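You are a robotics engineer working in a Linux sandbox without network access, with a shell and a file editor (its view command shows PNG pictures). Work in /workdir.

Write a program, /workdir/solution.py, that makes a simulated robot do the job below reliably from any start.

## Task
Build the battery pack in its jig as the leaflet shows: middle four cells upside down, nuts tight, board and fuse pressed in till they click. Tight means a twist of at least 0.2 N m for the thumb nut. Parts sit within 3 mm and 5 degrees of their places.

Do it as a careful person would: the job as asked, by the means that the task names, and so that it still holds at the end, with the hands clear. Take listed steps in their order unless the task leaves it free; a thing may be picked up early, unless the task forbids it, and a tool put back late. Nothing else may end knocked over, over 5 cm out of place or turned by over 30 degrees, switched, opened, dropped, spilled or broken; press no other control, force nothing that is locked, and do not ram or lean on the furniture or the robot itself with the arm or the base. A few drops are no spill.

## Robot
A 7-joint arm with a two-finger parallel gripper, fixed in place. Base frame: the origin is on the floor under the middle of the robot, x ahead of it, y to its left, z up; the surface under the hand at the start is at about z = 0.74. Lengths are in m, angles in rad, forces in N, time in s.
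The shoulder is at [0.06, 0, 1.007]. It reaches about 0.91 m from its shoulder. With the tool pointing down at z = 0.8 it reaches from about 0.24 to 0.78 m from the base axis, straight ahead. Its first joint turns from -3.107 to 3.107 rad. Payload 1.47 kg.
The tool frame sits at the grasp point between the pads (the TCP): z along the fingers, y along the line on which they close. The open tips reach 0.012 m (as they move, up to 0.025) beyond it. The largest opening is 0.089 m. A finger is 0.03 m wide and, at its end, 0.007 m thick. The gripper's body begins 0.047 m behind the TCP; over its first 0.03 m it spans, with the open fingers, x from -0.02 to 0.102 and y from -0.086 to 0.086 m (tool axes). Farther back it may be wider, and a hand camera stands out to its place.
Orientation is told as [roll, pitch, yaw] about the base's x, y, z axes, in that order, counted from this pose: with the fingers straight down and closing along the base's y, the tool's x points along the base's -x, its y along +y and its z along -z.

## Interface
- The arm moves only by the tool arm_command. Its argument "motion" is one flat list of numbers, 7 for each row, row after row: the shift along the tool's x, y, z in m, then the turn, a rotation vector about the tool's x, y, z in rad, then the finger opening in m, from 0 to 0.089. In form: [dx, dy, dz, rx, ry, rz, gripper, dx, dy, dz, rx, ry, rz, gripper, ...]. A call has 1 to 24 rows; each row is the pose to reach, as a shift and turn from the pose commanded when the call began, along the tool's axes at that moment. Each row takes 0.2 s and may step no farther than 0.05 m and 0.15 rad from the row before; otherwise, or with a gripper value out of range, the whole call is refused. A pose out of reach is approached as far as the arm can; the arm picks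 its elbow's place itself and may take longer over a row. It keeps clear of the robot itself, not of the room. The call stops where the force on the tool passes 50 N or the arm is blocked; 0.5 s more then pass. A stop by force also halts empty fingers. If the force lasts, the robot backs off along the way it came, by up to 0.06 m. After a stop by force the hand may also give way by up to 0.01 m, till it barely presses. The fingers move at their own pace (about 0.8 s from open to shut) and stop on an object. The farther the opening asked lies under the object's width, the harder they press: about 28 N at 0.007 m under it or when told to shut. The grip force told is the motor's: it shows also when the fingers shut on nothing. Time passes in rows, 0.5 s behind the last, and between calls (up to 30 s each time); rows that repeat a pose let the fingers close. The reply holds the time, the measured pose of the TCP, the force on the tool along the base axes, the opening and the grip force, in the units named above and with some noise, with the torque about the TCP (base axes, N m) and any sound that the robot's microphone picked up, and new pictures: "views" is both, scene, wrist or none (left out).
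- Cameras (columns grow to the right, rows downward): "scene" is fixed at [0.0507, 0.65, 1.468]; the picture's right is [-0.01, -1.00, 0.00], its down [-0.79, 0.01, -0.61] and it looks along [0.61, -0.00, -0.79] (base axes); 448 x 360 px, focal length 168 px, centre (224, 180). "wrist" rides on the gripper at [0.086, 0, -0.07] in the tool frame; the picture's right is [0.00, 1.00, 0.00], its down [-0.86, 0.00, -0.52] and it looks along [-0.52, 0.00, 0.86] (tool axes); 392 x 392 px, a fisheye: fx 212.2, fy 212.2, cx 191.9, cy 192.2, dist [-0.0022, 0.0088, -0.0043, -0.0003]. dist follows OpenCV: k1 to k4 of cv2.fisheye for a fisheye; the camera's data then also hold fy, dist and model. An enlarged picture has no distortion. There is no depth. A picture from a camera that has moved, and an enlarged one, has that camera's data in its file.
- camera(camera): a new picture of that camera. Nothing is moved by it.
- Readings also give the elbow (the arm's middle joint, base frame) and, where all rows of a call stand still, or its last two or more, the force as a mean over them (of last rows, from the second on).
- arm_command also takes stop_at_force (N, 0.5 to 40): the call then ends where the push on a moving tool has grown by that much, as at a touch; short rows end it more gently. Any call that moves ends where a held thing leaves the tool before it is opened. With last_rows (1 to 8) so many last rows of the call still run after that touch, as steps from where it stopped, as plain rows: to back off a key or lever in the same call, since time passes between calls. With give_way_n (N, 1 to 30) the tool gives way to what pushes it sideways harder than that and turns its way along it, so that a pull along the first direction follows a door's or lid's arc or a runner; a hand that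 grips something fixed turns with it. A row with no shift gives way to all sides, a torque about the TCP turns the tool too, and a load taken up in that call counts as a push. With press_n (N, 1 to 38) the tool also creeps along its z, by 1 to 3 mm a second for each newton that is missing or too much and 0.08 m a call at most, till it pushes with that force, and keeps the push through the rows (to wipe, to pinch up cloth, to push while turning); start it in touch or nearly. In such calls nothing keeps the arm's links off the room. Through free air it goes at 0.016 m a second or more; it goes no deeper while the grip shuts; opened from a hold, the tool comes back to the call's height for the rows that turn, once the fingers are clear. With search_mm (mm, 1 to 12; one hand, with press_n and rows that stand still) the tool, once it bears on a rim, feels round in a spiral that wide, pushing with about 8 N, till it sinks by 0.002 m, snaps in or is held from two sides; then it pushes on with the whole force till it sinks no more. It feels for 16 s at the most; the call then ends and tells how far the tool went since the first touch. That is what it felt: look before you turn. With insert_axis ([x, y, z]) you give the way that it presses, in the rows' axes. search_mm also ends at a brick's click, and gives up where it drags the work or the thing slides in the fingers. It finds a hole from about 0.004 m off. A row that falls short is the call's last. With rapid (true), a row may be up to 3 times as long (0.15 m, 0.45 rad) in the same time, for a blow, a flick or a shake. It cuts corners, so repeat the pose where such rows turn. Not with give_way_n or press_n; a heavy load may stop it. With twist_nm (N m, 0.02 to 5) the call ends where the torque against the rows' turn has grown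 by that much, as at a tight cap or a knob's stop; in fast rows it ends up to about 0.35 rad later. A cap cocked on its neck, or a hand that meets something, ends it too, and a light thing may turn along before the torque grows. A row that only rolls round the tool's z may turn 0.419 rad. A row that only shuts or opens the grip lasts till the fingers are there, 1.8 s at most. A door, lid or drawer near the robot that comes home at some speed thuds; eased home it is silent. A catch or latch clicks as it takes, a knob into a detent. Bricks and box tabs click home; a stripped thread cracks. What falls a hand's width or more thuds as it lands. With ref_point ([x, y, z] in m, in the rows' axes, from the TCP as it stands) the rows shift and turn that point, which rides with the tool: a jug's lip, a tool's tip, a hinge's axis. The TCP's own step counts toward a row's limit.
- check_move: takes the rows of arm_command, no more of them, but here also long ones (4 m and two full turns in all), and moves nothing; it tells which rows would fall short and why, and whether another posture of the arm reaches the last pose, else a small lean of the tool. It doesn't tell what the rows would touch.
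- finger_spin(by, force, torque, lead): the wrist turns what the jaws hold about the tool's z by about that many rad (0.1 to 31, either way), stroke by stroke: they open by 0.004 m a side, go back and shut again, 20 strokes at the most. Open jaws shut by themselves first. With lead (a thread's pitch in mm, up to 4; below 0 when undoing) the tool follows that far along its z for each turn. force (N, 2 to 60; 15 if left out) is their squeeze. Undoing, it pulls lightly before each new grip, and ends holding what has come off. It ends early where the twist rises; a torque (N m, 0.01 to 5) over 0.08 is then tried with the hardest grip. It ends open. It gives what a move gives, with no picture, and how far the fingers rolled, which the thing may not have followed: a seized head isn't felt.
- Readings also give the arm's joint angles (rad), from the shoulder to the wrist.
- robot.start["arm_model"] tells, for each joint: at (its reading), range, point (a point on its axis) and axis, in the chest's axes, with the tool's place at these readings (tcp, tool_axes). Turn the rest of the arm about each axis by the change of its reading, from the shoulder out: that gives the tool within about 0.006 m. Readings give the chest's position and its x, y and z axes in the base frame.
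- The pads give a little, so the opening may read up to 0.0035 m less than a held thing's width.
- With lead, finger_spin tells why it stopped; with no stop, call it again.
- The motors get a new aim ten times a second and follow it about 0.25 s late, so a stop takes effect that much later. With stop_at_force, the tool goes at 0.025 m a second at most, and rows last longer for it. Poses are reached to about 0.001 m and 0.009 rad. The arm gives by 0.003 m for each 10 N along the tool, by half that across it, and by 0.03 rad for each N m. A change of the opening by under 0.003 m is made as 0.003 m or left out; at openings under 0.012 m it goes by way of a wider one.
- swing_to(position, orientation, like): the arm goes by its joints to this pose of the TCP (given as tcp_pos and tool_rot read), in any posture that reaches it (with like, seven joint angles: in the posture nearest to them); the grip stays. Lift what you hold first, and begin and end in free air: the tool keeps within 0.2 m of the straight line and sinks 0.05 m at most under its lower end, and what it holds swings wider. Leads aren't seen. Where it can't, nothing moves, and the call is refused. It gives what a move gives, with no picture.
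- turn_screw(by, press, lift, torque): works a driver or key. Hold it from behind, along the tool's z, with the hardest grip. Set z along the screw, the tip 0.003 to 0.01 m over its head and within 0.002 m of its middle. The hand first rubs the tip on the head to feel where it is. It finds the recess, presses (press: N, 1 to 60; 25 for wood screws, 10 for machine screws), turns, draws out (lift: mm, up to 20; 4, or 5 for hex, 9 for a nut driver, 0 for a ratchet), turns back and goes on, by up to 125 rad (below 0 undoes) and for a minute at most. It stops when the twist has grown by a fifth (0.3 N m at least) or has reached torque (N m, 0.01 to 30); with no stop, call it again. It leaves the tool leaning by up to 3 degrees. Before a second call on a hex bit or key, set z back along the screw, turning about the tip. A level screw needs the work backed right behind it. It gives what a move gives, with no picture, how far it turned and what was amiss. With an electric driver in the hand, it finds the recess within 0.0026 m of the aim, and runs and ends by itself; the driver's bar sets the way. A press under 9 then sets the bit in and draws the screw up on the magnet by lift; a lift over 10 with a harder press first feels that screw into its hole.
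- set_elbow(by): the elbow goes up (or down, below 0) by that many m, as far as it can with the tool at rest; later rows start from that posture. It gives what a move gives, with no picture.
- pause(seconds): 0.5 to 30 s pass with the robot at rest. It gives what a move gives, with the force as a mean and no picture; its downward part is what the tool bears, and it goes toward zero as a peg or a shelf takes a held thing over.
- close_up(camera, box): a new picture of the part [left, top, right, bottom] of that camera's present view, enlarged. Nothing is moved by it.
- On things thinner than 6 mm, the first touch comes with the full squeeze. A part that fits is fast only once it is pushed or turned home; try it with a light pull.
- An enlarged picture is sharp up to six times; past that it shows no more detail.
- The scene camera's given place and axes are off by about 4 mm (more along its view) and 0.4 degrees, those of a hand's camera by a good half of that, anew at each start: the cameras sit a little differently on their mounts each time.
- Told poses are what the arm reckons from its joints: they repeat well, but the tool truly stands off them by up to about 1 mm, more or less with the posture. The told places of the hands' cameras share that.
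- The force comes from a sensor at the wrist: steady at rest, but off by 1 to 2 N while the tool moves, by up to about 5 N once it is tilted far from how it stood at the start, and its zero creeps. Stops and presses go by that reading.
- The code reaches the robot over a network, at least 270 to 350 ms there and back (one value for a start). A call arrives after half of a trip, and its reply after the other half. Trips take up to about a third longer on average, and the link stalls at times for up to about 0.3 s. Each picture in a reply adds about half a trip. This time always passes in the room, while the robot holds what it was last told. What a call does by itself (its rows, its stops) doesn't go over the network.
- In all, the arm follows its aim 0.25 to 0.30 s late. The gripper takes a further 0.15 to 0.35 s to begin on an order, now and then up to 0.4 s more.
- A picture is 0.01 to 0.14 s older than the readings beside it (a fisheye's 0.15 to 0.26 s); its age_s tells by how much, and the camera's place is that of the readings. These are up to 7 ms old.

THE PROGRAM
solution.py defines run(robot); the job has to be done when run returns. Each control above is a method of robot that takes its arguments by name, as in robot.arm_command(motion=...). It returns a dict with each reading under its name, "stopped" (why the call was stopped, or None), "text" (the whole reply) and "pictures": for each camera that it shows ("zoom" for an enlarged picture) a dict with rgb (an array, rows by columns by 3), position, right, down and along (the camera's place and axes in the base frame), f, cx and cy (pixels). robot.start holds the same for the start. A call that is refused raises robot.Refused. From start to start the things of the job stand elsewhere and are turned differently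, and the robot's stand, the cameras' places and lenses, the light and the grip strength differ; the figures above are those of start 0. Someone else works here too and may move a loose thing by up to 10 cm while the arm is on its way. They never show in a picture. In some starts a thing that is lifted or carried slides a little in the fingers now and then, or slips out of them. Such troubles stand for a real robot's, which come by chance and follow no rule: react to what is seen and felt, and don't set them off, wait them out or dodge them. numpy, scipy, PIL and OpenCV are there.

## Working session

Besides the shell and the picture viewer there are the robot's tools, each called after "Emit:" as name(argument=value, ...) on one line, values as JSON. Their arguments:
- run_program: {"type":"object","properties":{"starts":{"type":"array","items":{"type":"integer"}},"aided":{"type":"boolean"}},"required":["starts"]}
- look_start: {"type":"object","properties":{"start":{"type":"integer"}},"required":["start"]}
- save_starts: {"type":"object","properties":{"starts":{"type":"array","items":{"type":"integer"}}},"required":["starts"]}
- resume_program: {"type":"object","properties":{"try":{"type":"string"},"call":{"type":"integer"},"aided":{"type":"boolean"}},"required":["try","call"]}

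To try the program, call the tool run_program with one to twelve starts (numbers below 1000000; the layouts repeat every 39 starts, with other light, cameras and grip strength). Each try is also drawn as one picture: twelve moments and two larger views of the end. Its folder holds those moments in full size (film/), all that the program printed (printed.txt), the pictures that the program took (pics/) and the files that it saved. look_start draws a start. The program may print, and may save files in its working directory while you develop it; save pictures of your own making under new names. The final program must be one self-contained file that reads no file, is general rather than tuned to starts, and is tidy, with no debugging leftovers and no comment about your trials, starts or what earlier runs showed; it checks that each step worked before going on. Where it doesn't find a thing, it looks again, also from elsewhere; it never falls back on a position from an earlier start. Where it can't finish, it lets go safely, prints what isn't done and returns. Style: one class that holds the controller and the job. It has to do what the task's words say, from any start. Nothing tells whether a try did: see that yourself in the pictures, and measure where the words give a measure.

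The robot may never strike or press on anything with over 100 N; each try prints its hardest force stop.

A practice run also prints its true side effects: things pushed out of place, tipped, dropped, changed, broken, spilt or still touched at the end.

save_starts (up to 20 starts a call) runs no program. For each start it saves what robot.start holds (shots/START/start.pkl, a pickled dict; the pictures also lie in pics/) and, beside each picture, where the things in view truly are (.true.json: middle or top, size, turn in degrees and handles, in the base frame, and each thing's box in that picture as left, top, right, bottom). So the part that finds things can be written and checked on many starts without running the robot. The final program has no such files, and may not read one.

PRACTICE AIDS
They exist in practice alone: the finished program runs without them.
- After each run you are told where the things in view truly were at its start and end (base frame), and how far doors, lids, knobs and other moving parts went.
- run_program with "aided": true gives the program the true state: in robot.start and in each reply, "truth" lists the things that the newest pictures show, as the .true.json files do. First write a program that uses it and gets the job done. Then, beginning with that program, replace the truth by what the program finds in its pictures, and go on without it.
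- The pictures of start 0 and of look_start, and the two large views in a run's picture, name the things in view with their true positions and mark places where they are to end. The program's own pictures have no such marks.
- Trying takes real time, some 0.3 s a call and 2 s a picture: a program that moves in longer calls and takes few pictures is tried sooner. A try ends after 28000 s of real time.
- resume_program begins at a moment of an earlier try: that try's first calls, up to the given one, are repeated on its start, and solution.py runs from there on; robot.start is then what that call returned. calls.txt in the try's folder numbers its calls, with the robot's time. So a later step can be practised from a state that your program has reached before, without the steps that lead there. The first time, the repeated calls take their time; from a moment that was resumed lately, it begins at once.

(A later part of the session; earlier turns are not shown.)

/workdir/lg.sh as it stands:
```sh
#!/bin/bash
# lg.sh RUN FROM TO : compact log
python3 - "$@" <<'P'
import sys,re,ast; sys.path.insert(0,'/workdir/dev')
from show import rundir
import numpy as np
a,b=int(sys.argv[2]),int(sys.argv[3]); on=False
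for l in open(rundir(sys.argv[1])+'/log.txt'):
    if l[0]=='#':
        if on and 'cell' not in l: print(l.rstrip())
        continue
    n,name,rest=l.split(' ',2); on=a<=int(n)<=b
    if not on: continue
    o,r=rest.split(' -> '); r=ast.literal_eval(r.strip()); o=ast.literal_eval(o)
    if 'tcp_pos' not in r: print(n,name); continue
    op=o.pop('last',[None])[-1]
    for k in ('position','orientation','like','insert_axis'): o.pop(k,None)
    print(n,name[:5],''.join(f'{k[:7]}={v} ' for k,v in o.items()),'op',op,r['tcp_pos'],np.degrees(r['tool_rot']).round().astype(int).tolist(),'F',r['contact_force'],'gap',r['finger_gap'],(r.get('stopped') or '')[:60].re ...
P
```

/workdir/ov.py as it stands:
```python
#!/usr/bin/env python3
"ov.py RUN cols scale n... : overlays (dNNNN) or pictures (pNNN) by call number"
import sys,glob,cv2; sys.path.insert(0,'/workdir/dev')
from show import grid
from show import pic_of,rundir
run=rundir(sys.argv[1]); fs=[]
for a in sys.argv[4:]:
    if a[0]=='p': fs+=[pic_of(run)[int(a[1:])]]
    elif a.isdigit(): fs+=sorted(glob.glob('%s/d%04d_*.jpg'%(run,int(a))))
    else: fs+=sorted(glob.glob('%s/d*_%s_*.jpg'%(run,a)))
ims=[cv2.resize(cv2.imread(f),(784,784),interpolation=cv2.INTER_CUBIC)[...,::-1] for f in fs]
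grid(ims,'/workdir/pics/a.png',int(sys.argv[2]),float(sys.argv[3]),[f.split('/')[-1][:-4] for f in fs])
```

Emit:
run_program(starts=[0,5,7,11,15,4], aided=true)

```text
start 0: the program ran to its end; ended at 2187 s after 1160 calls; force stops 0; side effects: none; picture: runs/016_start0/film.png
truly, at the start (base frame, m): round cell middle [0.093, 0.596, 0.779], turned -106.0 degrees; round cell middle [0.127, 0.572, 0.779], turned -59.0 degrees; round cell middle [0.162, 0.547, 0.779], turned -12.0 degrees; round cell middle [0.196, 0.522, 0.779], turned -105.0 degrees; round cell middle [0.118, 0.63, 0.779], turned -58.0 degrees; round cell middle [0.152, 0.606, 0.779], turned -11.0 degrees; round cell middle [0.186, 0.581, 0.779], turned -104.0 degrees; round cell middle [0.22, 0.556, 0.779], turned -57.0 degrees; round cell middle [0.143, 0.664, 0.779], turned -10.0 degrees; round cell middle [0.177, 0.64, 0.779], turned -103.0 degrees; round cell middle [0.211, 0.615, 0.779], turned -56.0 degrees; round cell middle [0.245, 0.59, 0.779], turned -9.0 degrees; upper cell holder middle [0.539, 0.018, 0.747], turned 132.0 degrees; long copper strip middle [0.378, 0.516, 0.75], turned 134.0 degrees; short copper strip middle [0.393, 0.2, 0.75], turned -179.0 degrees; clamp lid middle [0.566, 0.155, 0.76], turned -38.0 degrees
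truly, at the end (base frame, m): round cell middle [0.361, 0.4, 0.789], turned -14.0 degrees; round cell middle [0.431, 0.329, 0.789], turned -11.0 degrees; upper cell holder middle [0.396, 0.383, 0.819], turned -45.0 degrees; short copper strip middle [0.431, 0.348, 0.834], turned -45.0 degrees; clamp lid middle [0.396, 0.383, 0.829], turned -45.0 degrees; thumb nut middle [0.464, 0.315, 0.839], turned 53.0 degrees; thumb nut middle [0.328, 0.45, 0.839], turned 20.0 degrees; fused circuit board middle [0.405, 0.374, 0.841], turned -45.0 degrees; flat fuse middle [0.302, 0.298, 0.742], turned -61.0 degrees; lower cell holder middle [0.396, 0.383, 0.794], turned -45.0 degrees; twelve-well cell stand middle [0.169, 0.593, 0.751], turned -36.0 degrees; lid rest middle [0.59, 0.137, 0.749], turned -38.0 degrees; leaflet middle [0.583, 0.577, 0.873], turned -49.0 degrees
[32] cell 1: the fingers met something on their way down to the cell
[462] second nut: the fingers didn't close on the thumb nut
[669] fuse: the fuse doesn't go in
[784] fuse: the fuse doesn't go in
[902] fuse: the fuse doesn't go in
[1026] fuse: the fuse doesn't go in
[1143] fuse: the fuse doesn't go in
[1157] == end call 1157 t 2185.9 cpu 52

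start 5: the program ran to its end; ended at 2130 s after 1105 calls; force stops 0; side effects: none; picture: runs/016_start5/film.png
truly, at the start (base frame, m): round cell middle [0.078, 0.565, 0.779], turned -94.0 degrees; round cell middle [0.116, 0.548, 0.779], turned -47.0 degrees; round cell middle [0.154, 0.531, 0.779], turned 0.0 degrees; round cell middle [0.193, 0.513, 0.779], turned -93.0 degrees; round cell middle [0.095, 0.604, 0.779], turned -46.0 degrees; round cell middle [0.133, 0.586, 0.779], turned 1.0 degrees; round cell middle [0.171, 0.569, 0.779], turned -92.0 degrees; round cell middle [0.21, 0.552, 0.779], turned -45.0 degrees; round cell middle [0.112, 0.642, 0.779], turned 2.0 degrees; round cell middle [0.15, 0.625, 0.779], turned -91.0 degrees; round cell middle [0.189, 0.607, 0.779], turned -44.0 degrees; round cell middle [0.227, 0.59, 0.779], turned 3.0 degrees; upper cell holder middle [0.481, 0.03, 0.747], turned -46.0 degrees; long copper strip middle [0.255, 0.303, 0.75], turned 75.0 degrees; short copper strip middle [0.362, 0.267, 0.75], turned 152.0 degrees; clamp lid middle [0.586, 0.104, 0.76], turned -41.0 degrees
truly, at the end (base frame, m): round cell middle [0.361, 0.4, 0.789], turned 5.0 degrees; round cell middle [0.432, 0.33, 0.789], turned 3.0 degrees; upper cell holder middle [0.396, 0.383, 0.819], turned -45.0 degrees; short copper strip middle [0.431, 0.346, 0.834], turned -45.0 degrees; clamp lid middle [0.396, 0.383, 0.829], turned -45.0 degrees; thumb nut middle [0.328, 0.45, 0.839], turned 46.0 degrees; thumb nut middle [0.464, 0.315, 0.839], turned -18.0 degrees; fused circuit board middle [0.405, 0.374, 0.841], turned -45.0 degrees; flat fuse middle [0.301, 0.298, 0.742], turned -61.0 degrees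; lower cell holder middle [0.396, 0.382, 0.794], turned -45.0 degrees; twelve-well cell stand middle [0.152, 0.578, 0.751], turned -24.0 degrees; leaflet middle [0.622, 0.57, 0.873], turned -47.0 degrees; lid rest middle [0.609, 0.084, 0.749], turned -41.0 degrees
[639] fuse: the fuse doesn't go in
[749] fuse: the fuse doesn't go in
[864] fuse: the fuse doesn't go in
[978] fuse: the fuse doesn't go in
[1090] fuse: the fuse doesn't go in
[1104] == end call 1104 t 2128.9 cpu 54

start 7: the program ran to its end; ended at 1382 s after 566 calls; force stops 0; side effects: none; picture: runs/016_start7/film.png
truly, at the start (base frame, m): round cell middle [0.061, 0.583, 0.779], turned -121.0 degrees; round cell middle [0.087, 0.551, 0.779], turned -74.0 degrees; round cell middle [0.114, 0.518, 0.779], turned -27.0 degrees; round cell middle [0.141, 0.486, 0.779], turned -120.0 degrees; round cell middle [0.093, 0.61, 0.779], turned -73.0 degrees; round cell middle [0.12, 0.577, 0.779], turned -26.0 degrees; round cell middle [0.146, 0.545, 0.779], turned -119.0 degrees; round cell middle [0.173, 0.513, 0.779], turned -72.0 degrees; round cell middle [0.263, 0.645, 0.775], turned 132.0 degrees; round cell middle [0.288, 0.582, 0.775], turned 99.0 degrees; round cell middle [0.179, 0.572, 0.779], turned -71.0 degrees; round cell middle [0.205, 0.539, 0.779], turned -24.0 degrees; upper cell holder middle [0.561, -0.024, 0.747], turned -55.0 degrees; long copper strip middle [0.264, 0.358, 0.75], turned -94.0 degrees; short copper strip middle [0.416, 0.468, 0.75], turned 135.0 degrees; clamp lid middle [0.519, 0.209, 0.76], turned -40.0 degrees
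truly, at the end (base frame, m): round cell middle [0.396, 0.364, 0.789], turned -126.0 degrees; round cell middle [0.378, 0.381, 0.789], turned -81.0 degrees; round cell middle [0.361, 0.399, 0.789], turned -79.0 degrees; round cell middle [0.414, 0.381, 0.789], turned -70.0 degrees; round cell middle [0.326, 0.434, 0.789], turned -66.0 degrees; round cell middle [0.308, 0.452, 0.789], turned 102.0 degrees; round cell middle [0.343, 0.417, 0.789], turned -34.0 degrees; upper cell holder middle [0.361, 0.417, 0.819], turned -45.0 degrees; short copper strip middle [0.397, 0.381, 0.834], turned -45.0 degrees; clamp lid middle [0.36, 0.417, 0.829], turned -45.0 degrees; thumb nut middle [0.429, 0.349, 0.839], turned 173.0 degrees; thumb nut middle [0.293, 0.485, 0.839], turned 12.0 degrees; fused circuit board middle [0.369, 0.408, 0.841], turned -45.0 degrees; flat fuse middle [0.629, 0.073, 0.742], turned 149.0 degrees; lid rest middle [0.542, 0.19, 0.749], turned -40.0 degrees
[525] fuse: the fingers didn't close on the fuse
[537] fuse: the fingers didn't close on the fuse
[543] fuse: there is no room to take the fuse
[555] fuse: the fingers didn't close on the fuse
[561] fuse: there is no room to take the fuse
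[564] == end call 564 t 1381.5 cpu 52

start 11: the program ran to its end; ended at 2030 s after 1143 calls; force stops 0; side effects: none; picture: runs/016_start11/film.png
truly, at the start (base frame, m): round cell middle [0.517, 0.094, 0.779], turned -167.0 degrees; round cell middle [0.512, 0.053, 0.779], turned -120.0 degrees; round cell middle [0.507, 0.011, 0.779], turned -73.0 degrees; round cell middle [0.503, -0.031, 0.779], turned -166.0 degrees; round cell middle [0.559, 0.09, 0.779], turned -119.0 degrees; round cell middle [0.554, 0.048, 0.779], turned -72.0 degrees; round cell middle [0.549, 0.006, 0.779], turned -165.0 degrees; round cell middle [0.544, -0.036, 0.779], turned -118.0 degrees; round cell middle [0.765, 0.055, 0.775], turned -180.0 degrees; round cell middle [0.596, 0.043, 0.779], turned -164.0 degrees; round cell middle [0.591, 0.001, 0.779], turned -117.0 degrees; round cell middle [0.586, -0.04, 0.779], turned -70.0 degrees; upper cell holder middle [0.444, -0.549, 0.747], turned -77.0 degrees; long copper strip middle [0.419, -0.318, 0.75], turned 122.0 degrees; short copper strip middle [0.528, -0.324, 0.75], turned 180.0 degrees; clamp lid middle [0.549, -0.503, 0.76], turned -94.0 degrees
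truly, at the end (base frame, m): round cell middle [0.588, -0.272, 0.789], turned -168.0 degrees; round cell middle [0.588, -0.247, 0.789], turned -85.0 degrees; upper cell holder middle [0.6, -0.209, 0.819], turned -90.0 degrees; long copper strip middle [0.6, -0.183, 0.834], turned 90.0 degrees; short copper strip middle [0.601, -0.259, 0.834], turned -90.0 degrees; clamp lid middle [0.601, -0.209, 0.829], turned -90.0 degrees; thumb nut middle [0.601, -0.305, 0.839], turned -99.0 degrees; fused circuit board middle [0.601, -0.221, 0.841], turned -90.0 degrees; flat fuse middle [0.48, -0.203, 0.742], turned -90.0 degrees; lower cell holder middle [0.601, -0.209, 0.794], turned -90.0 degrees; twelve-well cell stand middle [0.552, 0.027, 0.751], turned -97.0 degrees; lid rest middle [0.547, -0.533, 0.749], turned -94.0 degrees; leaflet middle [0.884, -0.25, 0.873], turned -104.0 degrees
[646] fuse: the fuse doesn't go in
[763] fuse: the fuse doesn't go in
[887] fuse: the fuse doesn't go in
[1006] fuse: the fuse doesn't go in
[1128] fuse: the fuse doesn't go in
[1143] == end call 1143 t 2029.2 cpu 50

start 15: the program ran to its end; ended at 2027 s after 1102 calls; force stops 0; side effects: none; picture: runs/016_start15/film.png
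truly, at the start (base frame, m): round cell middle [0.182, 0.551, 0.779], turned -49.0 degrees; round cell middle [0.255, 0.321, 0.775], turned -80.0 degrees; round cell middle [0.234, 0.523, 0.779], turned -94.0 degrees; round cell middle [0.317, 0.702, 0.775], turned 113.0 degrees; round cell middle [0.262, 0.575, 0.779], turned -93.0 degrees; round cell middle [0.327, 0.49, 0.775], turned -56.0 degrees; upper cell holder middle [0.588, 0.045, 0.747], turned -54.0 degrees; long copper strip middle [0.38, 0.3, 0.75], turned 166.0 degrees; short copper strip middle [0.529, 0.223, 0.75], turned -132.0 degrees; clamp lid middle [0.665, 0.103, 0.76], turned -44.0 degrees; thumb nut middle [0.174, 0.44, 0.747], turned -58.0 degrees; thumb nut middle [0.282, 0.375, 0.747], turned -63.0 degrees; fused circuit board middle [0.737, 0.132, 0.749], turned -45.0 degrees; flat fuse middle [0.637, 0.238, 0.742], turned 30.0 degrees; lower cell holder middle [0.467, 0.382, 0.794], turned -45.0 degrees; lid rest middle [0.686, 0.082, 0.749], turned -44.0 degrees
truly, at the end (base frame, m): round cell middle [0.502, 0.33, 0.789], turned -138.0 degrees; upper cell holder middle [0.467, 0.382, 0.819], turned -45.0 degrees; short copper strip middle [0.503, 0.347, 0.834], turned 135.0 degrees; clamp lid middle [0.467, 0.383, 0.829], turned -45.0 degrees; thumb nut middle [0.535, 0.315, 0.839], turned -107.0 degrees; fused circuit board middle [0.476, 0.374, 0.841], turned -45.0 degrees; flat fuse middle [0.382, 0.277, 0.742], turned -60.0 degrees; lower cell holder middle [0.467, 0.383, 0.794], turned -45.0 degrees; twelve-well cell stand middle [0.216, 0.583, 0.751], turned -73.0 degrees; leaflet middle [0.625, 0.572, 0.873], turned -59.0 degrees; lid rest middle [0.686, 0.082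, 0.749], turned -44.0 degrees
[639] fuse: the fuse doesn't go in
[746] fuse: the fuse doesn't go in
[859] fuse: the fuse doesn't go in
[971] fuse: the fuse doesn't go in
[1088] fuse: the fuse doesn't go in
[1102] == end call 1102 t 2026.2 cpu 46

start 4: the program ran to its end; ended at 1510 s after 729 calls; force stops 0; side effects: none; picture: runs/016_start4/film.png
truly, at the start (base frame, m): round cell middle [0.327, 0.622, 0.779], turned -121.0 degrees; round cell middle [0.353, 0.589, 0.779], turned -74.0 degrees; round cell middle [0.38, 0.557, 0.779], turned -27.0 degrees; round cell middle [0.406, 0.524, 0.779], turned -120.0 degrees; round cell middle [0.36, 0.648, 0.779], turned -73.0 degrees; round cell middle [0.386, 0.616, 0.779], turned -26.0 degrees; round cell middle [0.412, 0.583, 0.779], turned -119.0 degrees; round cell middle [0.439, 0.55, 0.779], turned -72.0 degrees; round cell middle [0.392, 0.675, 0.779], turned -25.0 degrees; round cell middle [0.419, 0.642, 0.779], turned -118.0 degrees; round cell middle [0.445, 0.609, 0.779], turned -71.0 degrees; round cell middle [0.471, 0.577, 0.779], turned -24.0 degrees; upper cell holder middle [0.588, 0.082, 0.747], turned -43.0 degrees; long copper strip middle [0.454, 0.324, 0.75], turned -111.0 degrees; short copper strip middle [0.651, 0.247, 0.75], turned 81.0 degrees; clamp lid middle [0.762, 0.125, 0.76], turned -36.0 degrees
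truly, at the end (base frame, m): upper cell holder middle [0.537, 0.382, 0.819], turned -45.0 degrees; long copper strip middle [0.52, 0.4, 0.834], turned -45.0 degrees; short copper strip middle [0.573, 0.346, 0.834], turned -46.0 degrees; clamp lid middle [0.537, 0.381, 0.829], turned -45.0 degrees; thumb nut middle [0.469, 0.449, 0.839], turned 29.0 degrees; thumb nut middle [0.605, 0.314, 0.839], turned 176.0 degrees; fused circuit board middle [0.546, 0.372, 0.841], turned -45.0 degrees; flat fuse middle [0.557, 0.361, 0.85], turned -45.0 degrees; lower cell holder middle [0.537, 0.382, 0.794], turned -45.0 degrees; leaflet middle [0.732, 0.457, 0.873], turned -56.0 degrees; twelve-well cell stand middle [0.399, 0.599, 0.751], turned -51.0 degrees; lid rest middle [0.786, 0.107, 0.749], turned -36.0 degrees
[638] fuse: the fuse doesn't go in
[727] == end call 727 t 1509.4 cpu 44
```

```bash
cd /workdir; for s in 0 4; do echo start $s; sed -n '/== step 20/,$p' runs/016_start$s/dbg.txt | cut -c1-170 | head -42; done; grep -h 'fuse\|board' runs/016_start0/fits.txt | head -14 | cut -c1-190; grep -h 'fuse\|board' runs/016_start4/fits.txt | tail -14 | cut -c1-190
```

```text
start 0
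== step 20 circuit board call 495 t 1272.4 cpu 40
   insert circuit board drop 0.0 probe 0 0 short -0.0004 -0.0004
   push 12 [0.3958 0.3837 0.8685] [-0.9 -3.4 11.2] False
   push 23 [0.3959 0.3836 0.8685] [-1.8 -2.9 22.5] False
  [526] arm_command [0.3956, 0.383, 0.8669] F [-3.3, -4.7, 33.4] gap 0.0261 {'heard': 'snap'}
   push 34 [0.3955 0.383  0.8669] [-3.2 -3.8 34.4] True
   push 45 [0.3954 0.3827 0.864 ] [-2.6 -2.8 44.1] True
  [545] sits circuit board share 1.00 change [-0.1 -1.   0. ] [ 0.  -0.  -0.2] at [0.4037 0.3736 0.8407] | vs clamp lid [ 8.7 -8.4 11.7] tilt 0
  [546] sits circuit board share 1.00 change [-0.   0.1  0. ] [0. 0. 0.] at [0.4037 0.3737 0.8408] | vs clamp lid [ 8.7 -8.3 11.8] tilt 0
== step 21 fuse call 546 t 1341.1 cpu 41
   insert fuse drop 0.0 probe 0 0 short 0.004 0.0038
   insert fuse drop 0.0 probe 1.4 0 short 0.0039 0.0038
   insert fuse drop 0.0 probe -1.4 0 short 0.0047 0.0043
   insert fuse drop 0.0 probe 0 1.4 short 0.0037 0.0037
   insert fuse drop 0.0 probe 0 -1.4 short 0.0038 0.0033
   insert fuse drop 0.0 probe 2.8 0 short 0.0045 0.0044
   insert fuse drop 0.0 probe -2.8 0 short 0.0043 0.0042
   insert fuse drop 0.0 probe 2 2 short 0.0039 0.0035
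   insert fuse drop 0.0 probe -2 -2 short 0.0042 0.0043
   insert fuse drop 0.0 probe 2 -2 short 0.0034 0.0033
   insert fuse drop 0.0 probe -2 2 short 0.004 0.0042
fuse: the fuse doesn't go in
   insert fuse drop 0.0 probe 0 0 short 0.0042 0.0039
   insert fuse drop 0.0 probe 1.4 0 short 0.004 0.0038
   insert fuse drop 0.0 probe -1.4 0 short 0.0043 0.0044
   insert fuse drop 0.0 probe 0 1.4 short 0.0037 0.0041
   insert fuse drop 0.0 probe 0 -1.4 short 0.0037 0.0031
   insert fuse drop 0.0 probe 2.8 0 short 0.0042 0.0042
   insert fuse drop 0.0 probe -2.8 0 short 0.0042 0.0039
   insert fuse drop 0.0 probe 2 2 short 0.004 0.004
   insert fuse drop 0.0 probe -2 -2 short 0.0041 0.0042
   insert fuse drop 0.0 probe 2 -2 short 0.0041 0.0041
   insert fuse drop 0.0 probe -2 2 short 0.004 0.0043
fuse: the fuse doesn't go in
   insert fuse drop 0.0 probe 0 0 short 0.0038 0.0041
   insert fuse drop 0.0 probe 1.4 0 short 0.0044 0.0045
   insert fuse drop 0.0 probe -1.4 0 short 0.004 0.0037
   insert fuse drop 0.0 probe 0 1.4 short 0.0039 0.0036
   insert fuse drop 0.0 probe 0 -1.4 short 0.0041 0.0041
   insert fuse drop 0.0 probe 2.8 0 short 0.0044 0.0044
   insert fuse drop 0.0 probe -2.8 0 short 0.004 0.0042
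   insert fuse drop 0.0 probe 2 2 short 0.0043 0.0041
start 4
== step 20 circuit board call 453 t 1141.0 cpu 39
   insert circuit board drop 0.0 probe 0 0 short -0.0003 -0.0003
   push 12 [0.5389 0.3808 0.8649] [-1.9 -2.2  9.9] False
   push 23 [0.5389 0.3807 0.8641] [-2.4 -2.2 20.5] False
  [505] arm_command [0.5387, 0.3804, 0.8633] F [-4.5, -3.9, 24.3] gap 0.0259 {'heard': 'snap'}
   push 34 [0.5381 0.3801 0.8623] [-1.5 -2.2 32.4] True
   push 45 [0.538  0.3801 0.862 ] [-3.  -3.3 43.9] True
  [530] sits circuit board share 1.00 change [-1.1 -1.1 -0. ] [-0.  -0.  -0.2] at [0.5459 0.3714 0.8411] | vs clamp lid [ 8.9 -9.6 12.1] tilt 0
  [531] sits circuit board share 1.00 change [ 0.  -0.1  0. ] [ 0.  0. -0.] at [0.5459 0.3713 0.8412] | vs clamp lid [ 8.9 -9.7 12.2] tilt 0
== step 21 fuse call 531 t 1260.8 cpu 41
   insert fuse drop 0.0 probe 0 0 short 0.0031 0.0023
   insert fuse drop 0.0 probe 1.4 0 short 0.0025 0.0024
   insert fuse drop 0.0 probe -1.4 0 short 0.0041 0.004
   insert fuse drop 0.0 probe 0 1.4 short 0.0026 0.0026
   insert fuse drop 0.0 probe 0 -1.4 short 0.0028 0.0025
   insert fuse drop 0.0 probe 2.8 0 short 0.0041 0.0042
   insert fuse drop 0.0 probe -2.8 0 short 0.0042 0.004
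   insert fuse drop 0.0 probe 2 2 short 0.004 0.004
   insert fuse drop 0.0 probe -2 -2 short 0.0042 0.0041
   insert fuse drop 0.0 probe 2 -2 short 0.0042 0.0041
   insert fuse drop 0.0 probe -2 2 short 0.0038 0.0038
fuse: the fuse doesn't go in
   insert fuse drop 0.0 probe 0 0 short 0.0026 0.0023
   insert fuse drop 0.0 probe 1.4 0 short 0.0042 0.0043
   insert fuse drop 0.0 probe -1.4 0 short 0.0027 0.0024
   insert fuse drop 0.0 probe 0 1.4 short 0.0026 0.0022
   push 12 [0.5752 0.3428 0.8707] [-0.1 -1.8 10. ] False
  [703] arm_command [0.575, 0.3431, 0.8678] F [1.4, -0.9, 9.9] gap 0.0192 {'heard': 'snap'}
   push 23 [0.5751 0.3432 0.8665] [-0.6 -2.8 20.8] True
   push 34 [0.575  0.3434 0.8659] [-0.6 -3.2 32.4] True
  [726] sits fuse share 0.92 change [-0.1  0.7  0.2] [-0.  0. -0.] at [0.5571 0.3607 0.8497] | vs short copper [-15.9  14.7  15.7] tilt 0
  [727] sits fuse share 0.88 change [-0.   0.1  0. ] [-0. -0.  0.] at [0.5571 0.3608 0.8498] | vs short copper [-15.9  14.8  15.8] tilt 0
== end call 727 t 1509.4 cpu 44
   cells 0
  [500] measure circuit board share 1.00 change [-0.1 -0.4 -0. ] [ 0. -0. -0.] at [0.7657 0.2987 0.7494]
  [503] measure circuit board share 1.00 change [-0.2 -0.1 -0. ] [ 0. -0. -0.] at [0.7655 0.2986 0.7494]
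  [512] hold circuit board share 0.80 change [ 0.3 -0.   0.1] [-0. -0. -0.] at [0.4039 0.3753 0.8615]
  [545] sits circuit board share 1.00 change [-0.1 -1.   0. ] [ 0.  -0.  -0.2] at [0.4037 0.3736 0.8407] | vs clamp lid [ 8.7 -8.4 11.7] tilt 0
  [546] sits circuit board share 1.00 change [-0.   0.1  0. ] [0. 0. 0.] at [0.4037 0.3737 0.8408] | vs clamp lid [ 8.7 -8.3 11.8] tilt 0
  [550] measure fuse share 1.00 change [-1.8 -0.3 -0. ] [ 0.  -0.   4.8] at [0.4554 0.1483 0.7421]
  [559] hold fuse share 0.75 change [-0.  0.  0.] [-0.   0.1  0. ] at [0.3016 0.2994 0.8022]
  [568] measure fuse share 1.00 change [0.5 0.6 0. ] [ 0.   0.  -0.7] at [0.3028 0.2994 0.7421]
  [577] hold fuse share 0.63 change [0.5 0.1 0.4] [-0.   0.1  0. ] at [0.4145 0.3623 0.8629]
  [671] hold fuse share 0.89 change [-0.4 -0.  -0.4] [-0.  -0.1  0. ] at [0.4144 0.3636 0.8855]
  [676] hold fuse share 0.93 change [ 0. -0. -0.] [-0. -0.  0.] at [0.3014 0.2983 0.8019]
  [687] measure fuse share 1.00 change [-0.2  0.   0. ] [ 0.  0. -1.] at [0.3012 0.2979 0.7421]
  [696] hold fuse share 0.85 change [-0.  -0.1  0. ] [-0. -0.  0.] at [0.4145 0.3629 0.8641]
  [786] hold fuse share 0.67 change [-0.1  0.  -0.2] [ 0. -0. -0.] at [0.4137 0.3631 0.885 ]
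  [464] measure circuit board share 1.00 change [ 0.1 -0.2  0. ] [ 0. -0.  0.] at [0.8998 0.1926 0.7495]
  [474] hold circuit board share 1.00 change [ 0.   0.  -0.1] [-0.  0.  0.] at [0.5002 0.2392 0.8098]
  [483] measure circuit board share 1.00 change [ 0.8 -0.4  0.1] [ 0.  -0.  -0.2] at [0.5008 0.2396 0.7495]
  [491] hold circuit board share 0.89 change [ 0.1 -0.2 -0.1] [ 0.   0.  -0.1] at [0.5474 0.3723 0.8624]
  [530] sits circuit board share 1.00 change [-1.1 -1.1 -0. ] [-0.  -0.  -0.2] at [0.5459 0.3714 0.8411] | vs clamp lid [ 8.9 -9.6 12.1] tilt 0
  [531] sits circuit board share 1.00 change [ 0.  -0.1  0. ] [ 0.  0. -0.] at [0.5459 0.3713 0.8412] | vs clamp lid [ 8.9 -9.7 12.2] tilt 0
  [535] measure fuse share 1.00 change [-0.7 -0.1  0. ] [ 0.   0.  -1.2] at [ 0.7136 -0.0012  0.7421]
  [544] hold fuse share 0.87 change [ 0.  -0.2 -0.1] [0. 0. 0.] at [0.5578 0.3601 0.8655]
  [641] hold fuse share 0.70 change [ 0.1 -0.1 -0.1] [0. 0. 0.] at [0.5582 0.3596 0.8859]
  [646] hold fuse share 0.74 change [ 0.1 -0.  -0.1] [-0.  0.  0.] at [0.4411 0.2975 0.8032]
  [657] measure fuse share 1.00 change [-0.2 -0.1  0. ] [ 0.   0.  -0.1] at [0.4411 0.2978 0.7421]
  [666] hold fuse share 0.87 change [ 0.  -0.4 -0.1] [ 0. -0.  0.] at [0.5573 0.3598 0.8646]
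  [726] sits fuse share 0.92 change [-0.1  0.7  0.2] [-0.  0. -0.] at [0.5571 0.3607 0.8497] | vs short copper [-15.9  14.7  15.7] tilt 0
  [727] sits fuse share 0.88 change [-0.   0.1  0. ] [-0. -0.  0.] at [0.5571 0.3608 0.8498] | vs short copper [-15.9  14.8  15.8] tilt 0
```

```bash
cd /workdir; ./lg.sh 16.0 575 598 | cut -c1-150; ./ov.py 16.0 3 0.7 546 577 696; cp pics/a.png pics/b.png; ./ov.py 16.4 3 0.7 544 666 727; python3 -c "
import cv2,numpy as np
a=cv2.imread('pics/b.png'); b=cv2.imread('pics/a.png'); cv2.imwrite('pics/a.png',np.vstack([a,b]))"; for s in 5 11 15; do grep -m11 'insert fuse' runs/016_start$s/dbg.txt | awk '{printf "(%s,%s) %s  ", $6,$7,$10}'; echo; done
```

```text
575 swing  op None [0.4317, 0.3456, 0.9041] [0, -28, 135] F [-0.5, -1.1, 1.7] gap 0.0191  
576 arm_c rows=1  op 0.011 [0.432, 0.3456, 0.8827] [0, -28, 135] F [-0.1, -1.1, 1.7] gap 0.0191  
577 close_up
578 arm_c rows=4  op 0.011 [0.4318, 0.3463, 0.8833] [0, -28, 135] F [-0.3, -0.2, 1.4] gap 0.0191  
579 arm_c rows=4  op 0.011 [0.4311, 0.3456, 0.8832] [0, -28, 135] F [-0.4, -1.0, 1.5] gap 0.0191  
580 arm_c rows=4  op 0.011 [0.4315, 0.3461, 0.8834] [0, -28, 135] F [-0.4, -1.1, 1.5] gap 0.0191  
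581 arm_c stop_at=5 rows=9  op 0.011 [0.4325, 0.3463, 0.8743] [0, -28, 135] F [-0.2, -1.0, 3.2] gap 0.0191 STOP 9: changed by as much a 
582 arm_c rows=1  op 0.011 [0.4324, 0.3462, 0.8743] [0, -28, 135] F [0.5, -1.1, 5.1] gap 0.0191  
583 arm_c rows=1  op 0.011 [0.4324, 0.3461, 0.8739] [0, -28, 135] F [0.3, -1.1, 6.4] gap 0.0191  
584 arm_c rows=1  op 0.011 [0.4326, 0.346, 0.8734] [0, -28, 135] F [-0.5, -3.3, 8.5] gap 0.0191  
585 arm_c rows=1  op 0.011 [0.4324, 0.3459, 0.8737] [0, -28, 135] F [0.9, -0.8, 4.0] gap 0.0191  
586 arm_c rows=1  op 0.011 [0.4324, 0.3459, 0.8737] [0, -28, 135] F [0.9, -0.7, 4.2] gap 0.0191  
587 arm_c rows=1  op 0.011 [0.4325, 0.3462, 0.8741] [0, -28, 135] F [-0.2, -1.0, 2.9] gap 0.0191  
588 arm_c rows=2  op 0.011 [0.4323, 0.3448, 0.8785] [0, -28, 135] F [-0.4, -0.8, 1.5] gap 0.0191  
589 arm_c stop_at=5 rows=6  op 0.011 [0.4325, 0.3454, 0.8742] [0, -28, 135] F [-0.8, -0.5, 3.3] gap 0.0191 STOP 6: changed by as much a 
590 arm_c rows=1  op 0.011 [0.4325, 0.3452, 0.8741] [0, -28, 135] F [-1.3, 0.7, 5.7] gap 0.0191  
591 arm_c rows=1  op 0.011 [0.4325, 0.3453, 0.8737] [0, -28, 135] F [-0.8, -0.8, 6.7] gap 0.0191  
592 arm_c rows=1  op 0.011 [0.4325, 0.3453, 0.8737] [0, -28, 135] F [-0.9, -1.1, 7.2] gap 0.0191  
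593 arm_c rows=1  op 0.011 [0.4325, 0.3453, 0.8737] [0, -28, 135] F [-0.3, -0.4, 5.6] gap 0.0191  
594 arm_c rows=1  op 0.011 [0.4325, 0.3453, 0.8738] [0, -28, 135] F [-0.4, -0.2, 4.5] gap 0.0191  
595 arm_c rows=1  op 0.011 [0.4324, 0.3453, 0.8741] [0, -28, 135] F [-0.5, -0.4, 3.1] gap 0.0191  
596 arm_c rows=2  op 0.011 [0.4306, 0.3465, 0.8791] [1, -28, 135] F [-0.3, -0.7, 1.4] gap 0.0191  
597 arm_c stop_at=5 rows=6  op 0.011 [0.431, 0.3469, 0.875] [1, -28, 135] F [-0.4, -1.2, 2.6] gap 0.0191 STOP 6: changed by as much a 
598 arm_c rows=1  op 0.011 [0.4309, 0.3469, 0.8749] [0, -28, 134] F [0.0, -1.9, 5.0] gap 0.0191  
(0,0) 0.0041  (1.4,0) 0.004  (-1.4,0) 0.0042  (0,1.4) 0.003  (0,-1.4) 0.0038  (2.8,0) 0.0041  (-2.8,0) 0.004  (2,2) 0.0039  (-2,-2) 0.0038  (2,-2) 0.0039  (-2,2) 0.0032  
(0,0) 0.0044  (1.4,0) 0.0046  (-1.4,0) 0.0049  (0,1.4) 0.0045  (0,-1.4) 0.0043  (2.8,0) 0.0049  (-2.8,0) 0.0048  (2,2) 0.0035  (-2,-2) 0.0046  (2,-2) 0.0033  (-2,2) 0.0043  
(0,0) 0.0044  (1.4,0) 0.0038  (-1.4,0) 0.005  (0,1.4) 0.0044  (0,-1.4) 0.0046  (2.8,0) 0.0048  (-2.8,0) 0.0043  (2,2) 0.0037  (-2,-2) 0.0042  (2,-2) 0.0035  (-2,2) 0.0041  
```

View /workdir/pics/a.png

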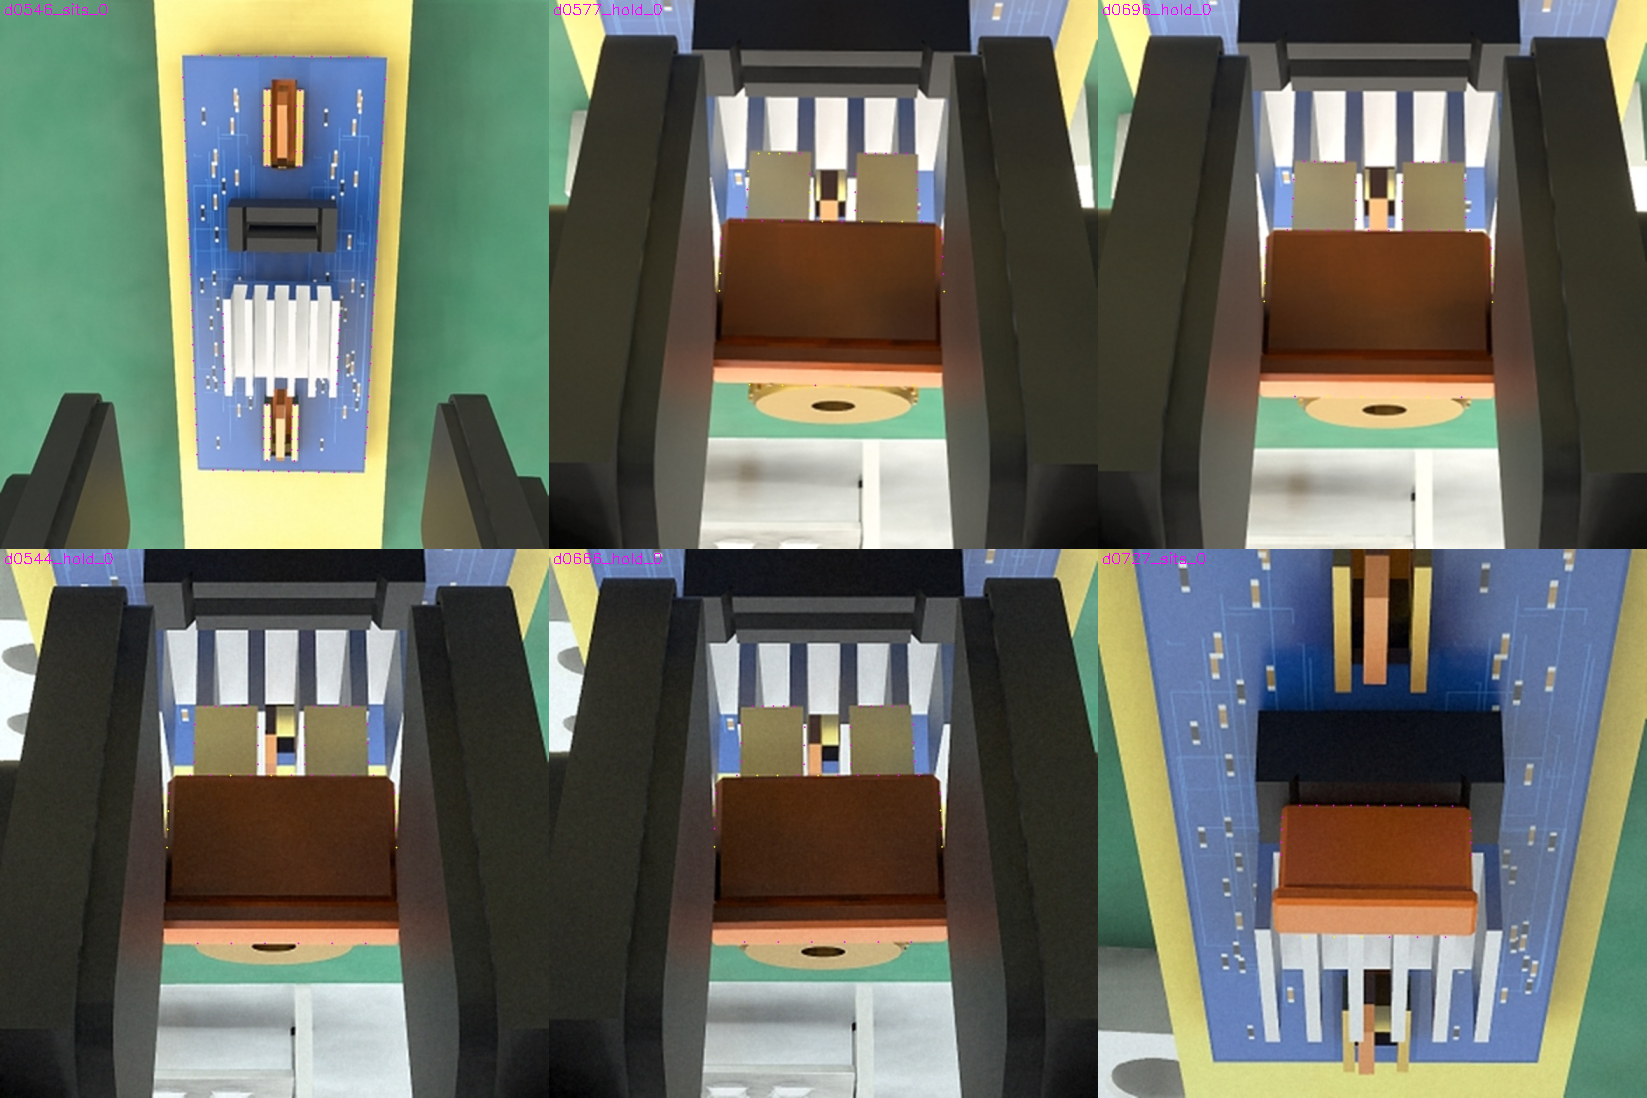

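```bash
cd /workdir; ./lg.sh 16.7 513 537 | cut -c1-140; echo; ./lg.sh 16.0 26 36 | cut -c1-140; grep -A3 '^3[45] camera' runs/016_start0/log.txt | grep '^#'; echo;  ./lg.sh 16.0 455 467 | cut -c1-140;  ./ov.py 16.7 4 0.5 $(grep 'measure fuse' runs/016_start7/fits.txt | sed 's/.*\[\([0-9]*\)\] meas.*/\1/' | head -4)
```

```text
513 arm_c rows=2  op 0.05 [0.3597, 0.4172, 0.9255] [-1, 10, 135] F [0.0, 0.8, -0.5] gap 0.05  
514 close_up
515 close_up
516 swing  op None [0.6017, 0.0866, 0.8974] [0, 0, 55] F [-0.7, 0.8, -0.5] gap 0.05  
517 arm_c rows=3  op 0.05 [0.6009, 0.0875, 0.8255] [0, 0, 56] F [-0.6, 0.8, -0.4] gap 0.05  
518 camera
519 close_up
520 arm_c rows=5  op 0.0255 [0.6007, 0.0876, 0.7961] [0, 0, 59] F [-0.6, 0.8, -0.5] gap 0.0259  
521 arm_c stop_at=6 rows=11  op 0.0255 [0.6008, 0.0875, 0.7664] [0, 0, 59] F [-0.7, 0.9, -0.2] gap 0.0259  
522 arm_c rows=1  op 0.0045 [0.6021, 0.0881, 0.7696] [0, 0, 59] F [-1.2, 0.2, 5.6] gap 0.0  
523 arm_c rows=1  op 0.0255 [0.6019, 0.088, 0.7696] [0, 0, 59] F [-0.7, 0.8, -0.5] gap 0.0259  
524 arm_c rows=3  op 0.0255 [0.6007, 0.0878, 0.8267] [0, 0, 59] F [-0.8, 0.8, -0.5] gap 0.0259  
525 arm_c rows=1  op 0.0255 [0.6026, 0.0881, 0.8288] [0, 0, 59] F [-0.6, 0.8, -0.8] gap 0.0259  
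526 arm_c rows=3  op 0.0255 [0.6026, 0.0882, 0.8993] [0, 0, 59] F [-0.7, 0.9, -0.7] gap 0.0259  
527 arm_c rows=1  op 0.089 [0.6028, 0.0883, 0.8993] [0, 0, 59] F [-0.8, 1.2, -0.3] gap 0.0888  
528 camera
529 arm_c rows=3  op 0.089 [0.6057, 0.0762, 0.8256] [0, 0, 57] F [-0.9, 0.9, -0.4] gap 0.0888  
530 camera
531 close_up
532 arm_c rows=5  op 0.0255 [0.6058, 0.0773, 0.7959] [0, 0, 59] F [-0.4, 0.9, -0.4] gap 0.0252  
533 arm_c stop_at=6 rows=11  op 0.0255 [0.6056, 0.0772, 0.7655] [0, 0, 59] F [-1.0, 1.2, -0.1] gap 0.0252  
534 arm_c rows=1  op 0.0045 [0.6071, 0.0774, 0.7692] [0, 0, 59] F [-1.6, 0.6, 6.2] gap 0.0  
535 arm_c rows=1  op 0.0255 [0.6068, 0.0774, 0.7693] [0, 0, 59] F [-1.0, 1.1, -0.4] gap 0.0259  
536 arm_c rows=2  op 0.0255 [0.6053, 0.0781, 0.826] [0, 0, 59] F [-0.6, 1.1, -0.6] gap 0.0259  
537 arm_c rows=1  op 0.0255 [0.6077, 0.0774, 0.8289] [1, 0, 59] F [-0.4, 0.9, -0.6] gap 0.0259  

26 camera
27 swing  op None [0.1949, 0.5231, 0.889] [0, 0, -120] F [0.1, 0.1, -0.1] gap 0.0889  
28 camera
29 close_up
30 arm_c rows=5  op 0.034 [0.194, 0.5228, 0.8584] [0, 0, -120] F [-0.4, 0.1, -0.1] gap 0.0335  
31 arm_c stop_at=6 rows=11  op 0.034 [0.1943, 0.5235, 0.83] [0, 0, -120] F [-0.1, -0.6, 3.0] gap 0.0335  
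32 arm_c rows=2  op 0.034 [0.1945, 0.5227, 0.8883] [0, 0, -120] F [-0.1, 0.0, 0.1] gap 0.0335  
33 arm_c rows=1  op 0.034 [0.1946, 0.5228, 0.8977] [0, 0, -120] F [-0.3, -0.3, 0.1] gap 0.0335  
34 arm_c rows=1  op 0.089 [0.1947, 0.5227, 0.8977] [0, 0, -120] F [-0.4, 0.0, 0.1] gap 0.0889  
35 camera
36 arm_c rows=3  op 0.089 [0.1956, 0.5219, 0.8863] [0, 0, -135] F [0.2, 0.1, 0.2] gap 0.0889  

455 arm_c rows=5  op 0.05 [0.2201, 0.4435, 0.8286] [0, 0, -45] F [-0.2, -0.9, 1.4] gap 0.0499  
456 camera
457 close_up
458 arm_c rows=5  op 0.039 [0.2162, 0.4443, 0.7981] [0, 0, -47] F [-0.4, -0.9, 1.3] gap 0.0386  
459 arm_c stop_at=6 rows=11  op 0.039 [0.2168, 0.4443, 0.7681] [0, 0, -47] F [-0.1, -1.1, 1.2] gap 0.0386  
460 arm_c rows=1  op 0.018 [0.2167, 0.4443, 0.7682] [0, 0, -47] F [0.0, -1.1, 1.2] gap 0.0179  
461 arm_c rows=1  op 0.039 [0.2167, 0.4443, 0.7683] [0, 0, -47] F [-0.1, -1.1, 1.1] gap 0.0386  
462 arm_c rows=2  op 0.039 [0.216, 0.4436, 0.8289] [0, 0, -47] F [-0.2, -1.0, 0.6] gap 0.0386  
463 arm_c rows=3  op 0.039 [0.2162, 0.4437, 0.899] [0, 0, -47] F [-0.2, -1.0, 1.3] gap 0.0386  
464 arm_c rows=1  op 0.089 [0.2163, 0.444, 0.8989] [0, 0, -47] F [-0.1, -0.8, 1.4] gap 0.0885  
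465 camera
# gone thumb nut 2.00 [0.217 0.444 0.74 ] -2
# new thumb nut 1.00 [0.128 0.464 0.74 ] -0
466 arm_c rows=4  op 0.089 [0.1276, 0.4644, 0.8282] [0, 0, -45] F [0.2, -0.9, 1.5] gap 0.0885  
467 camera
```

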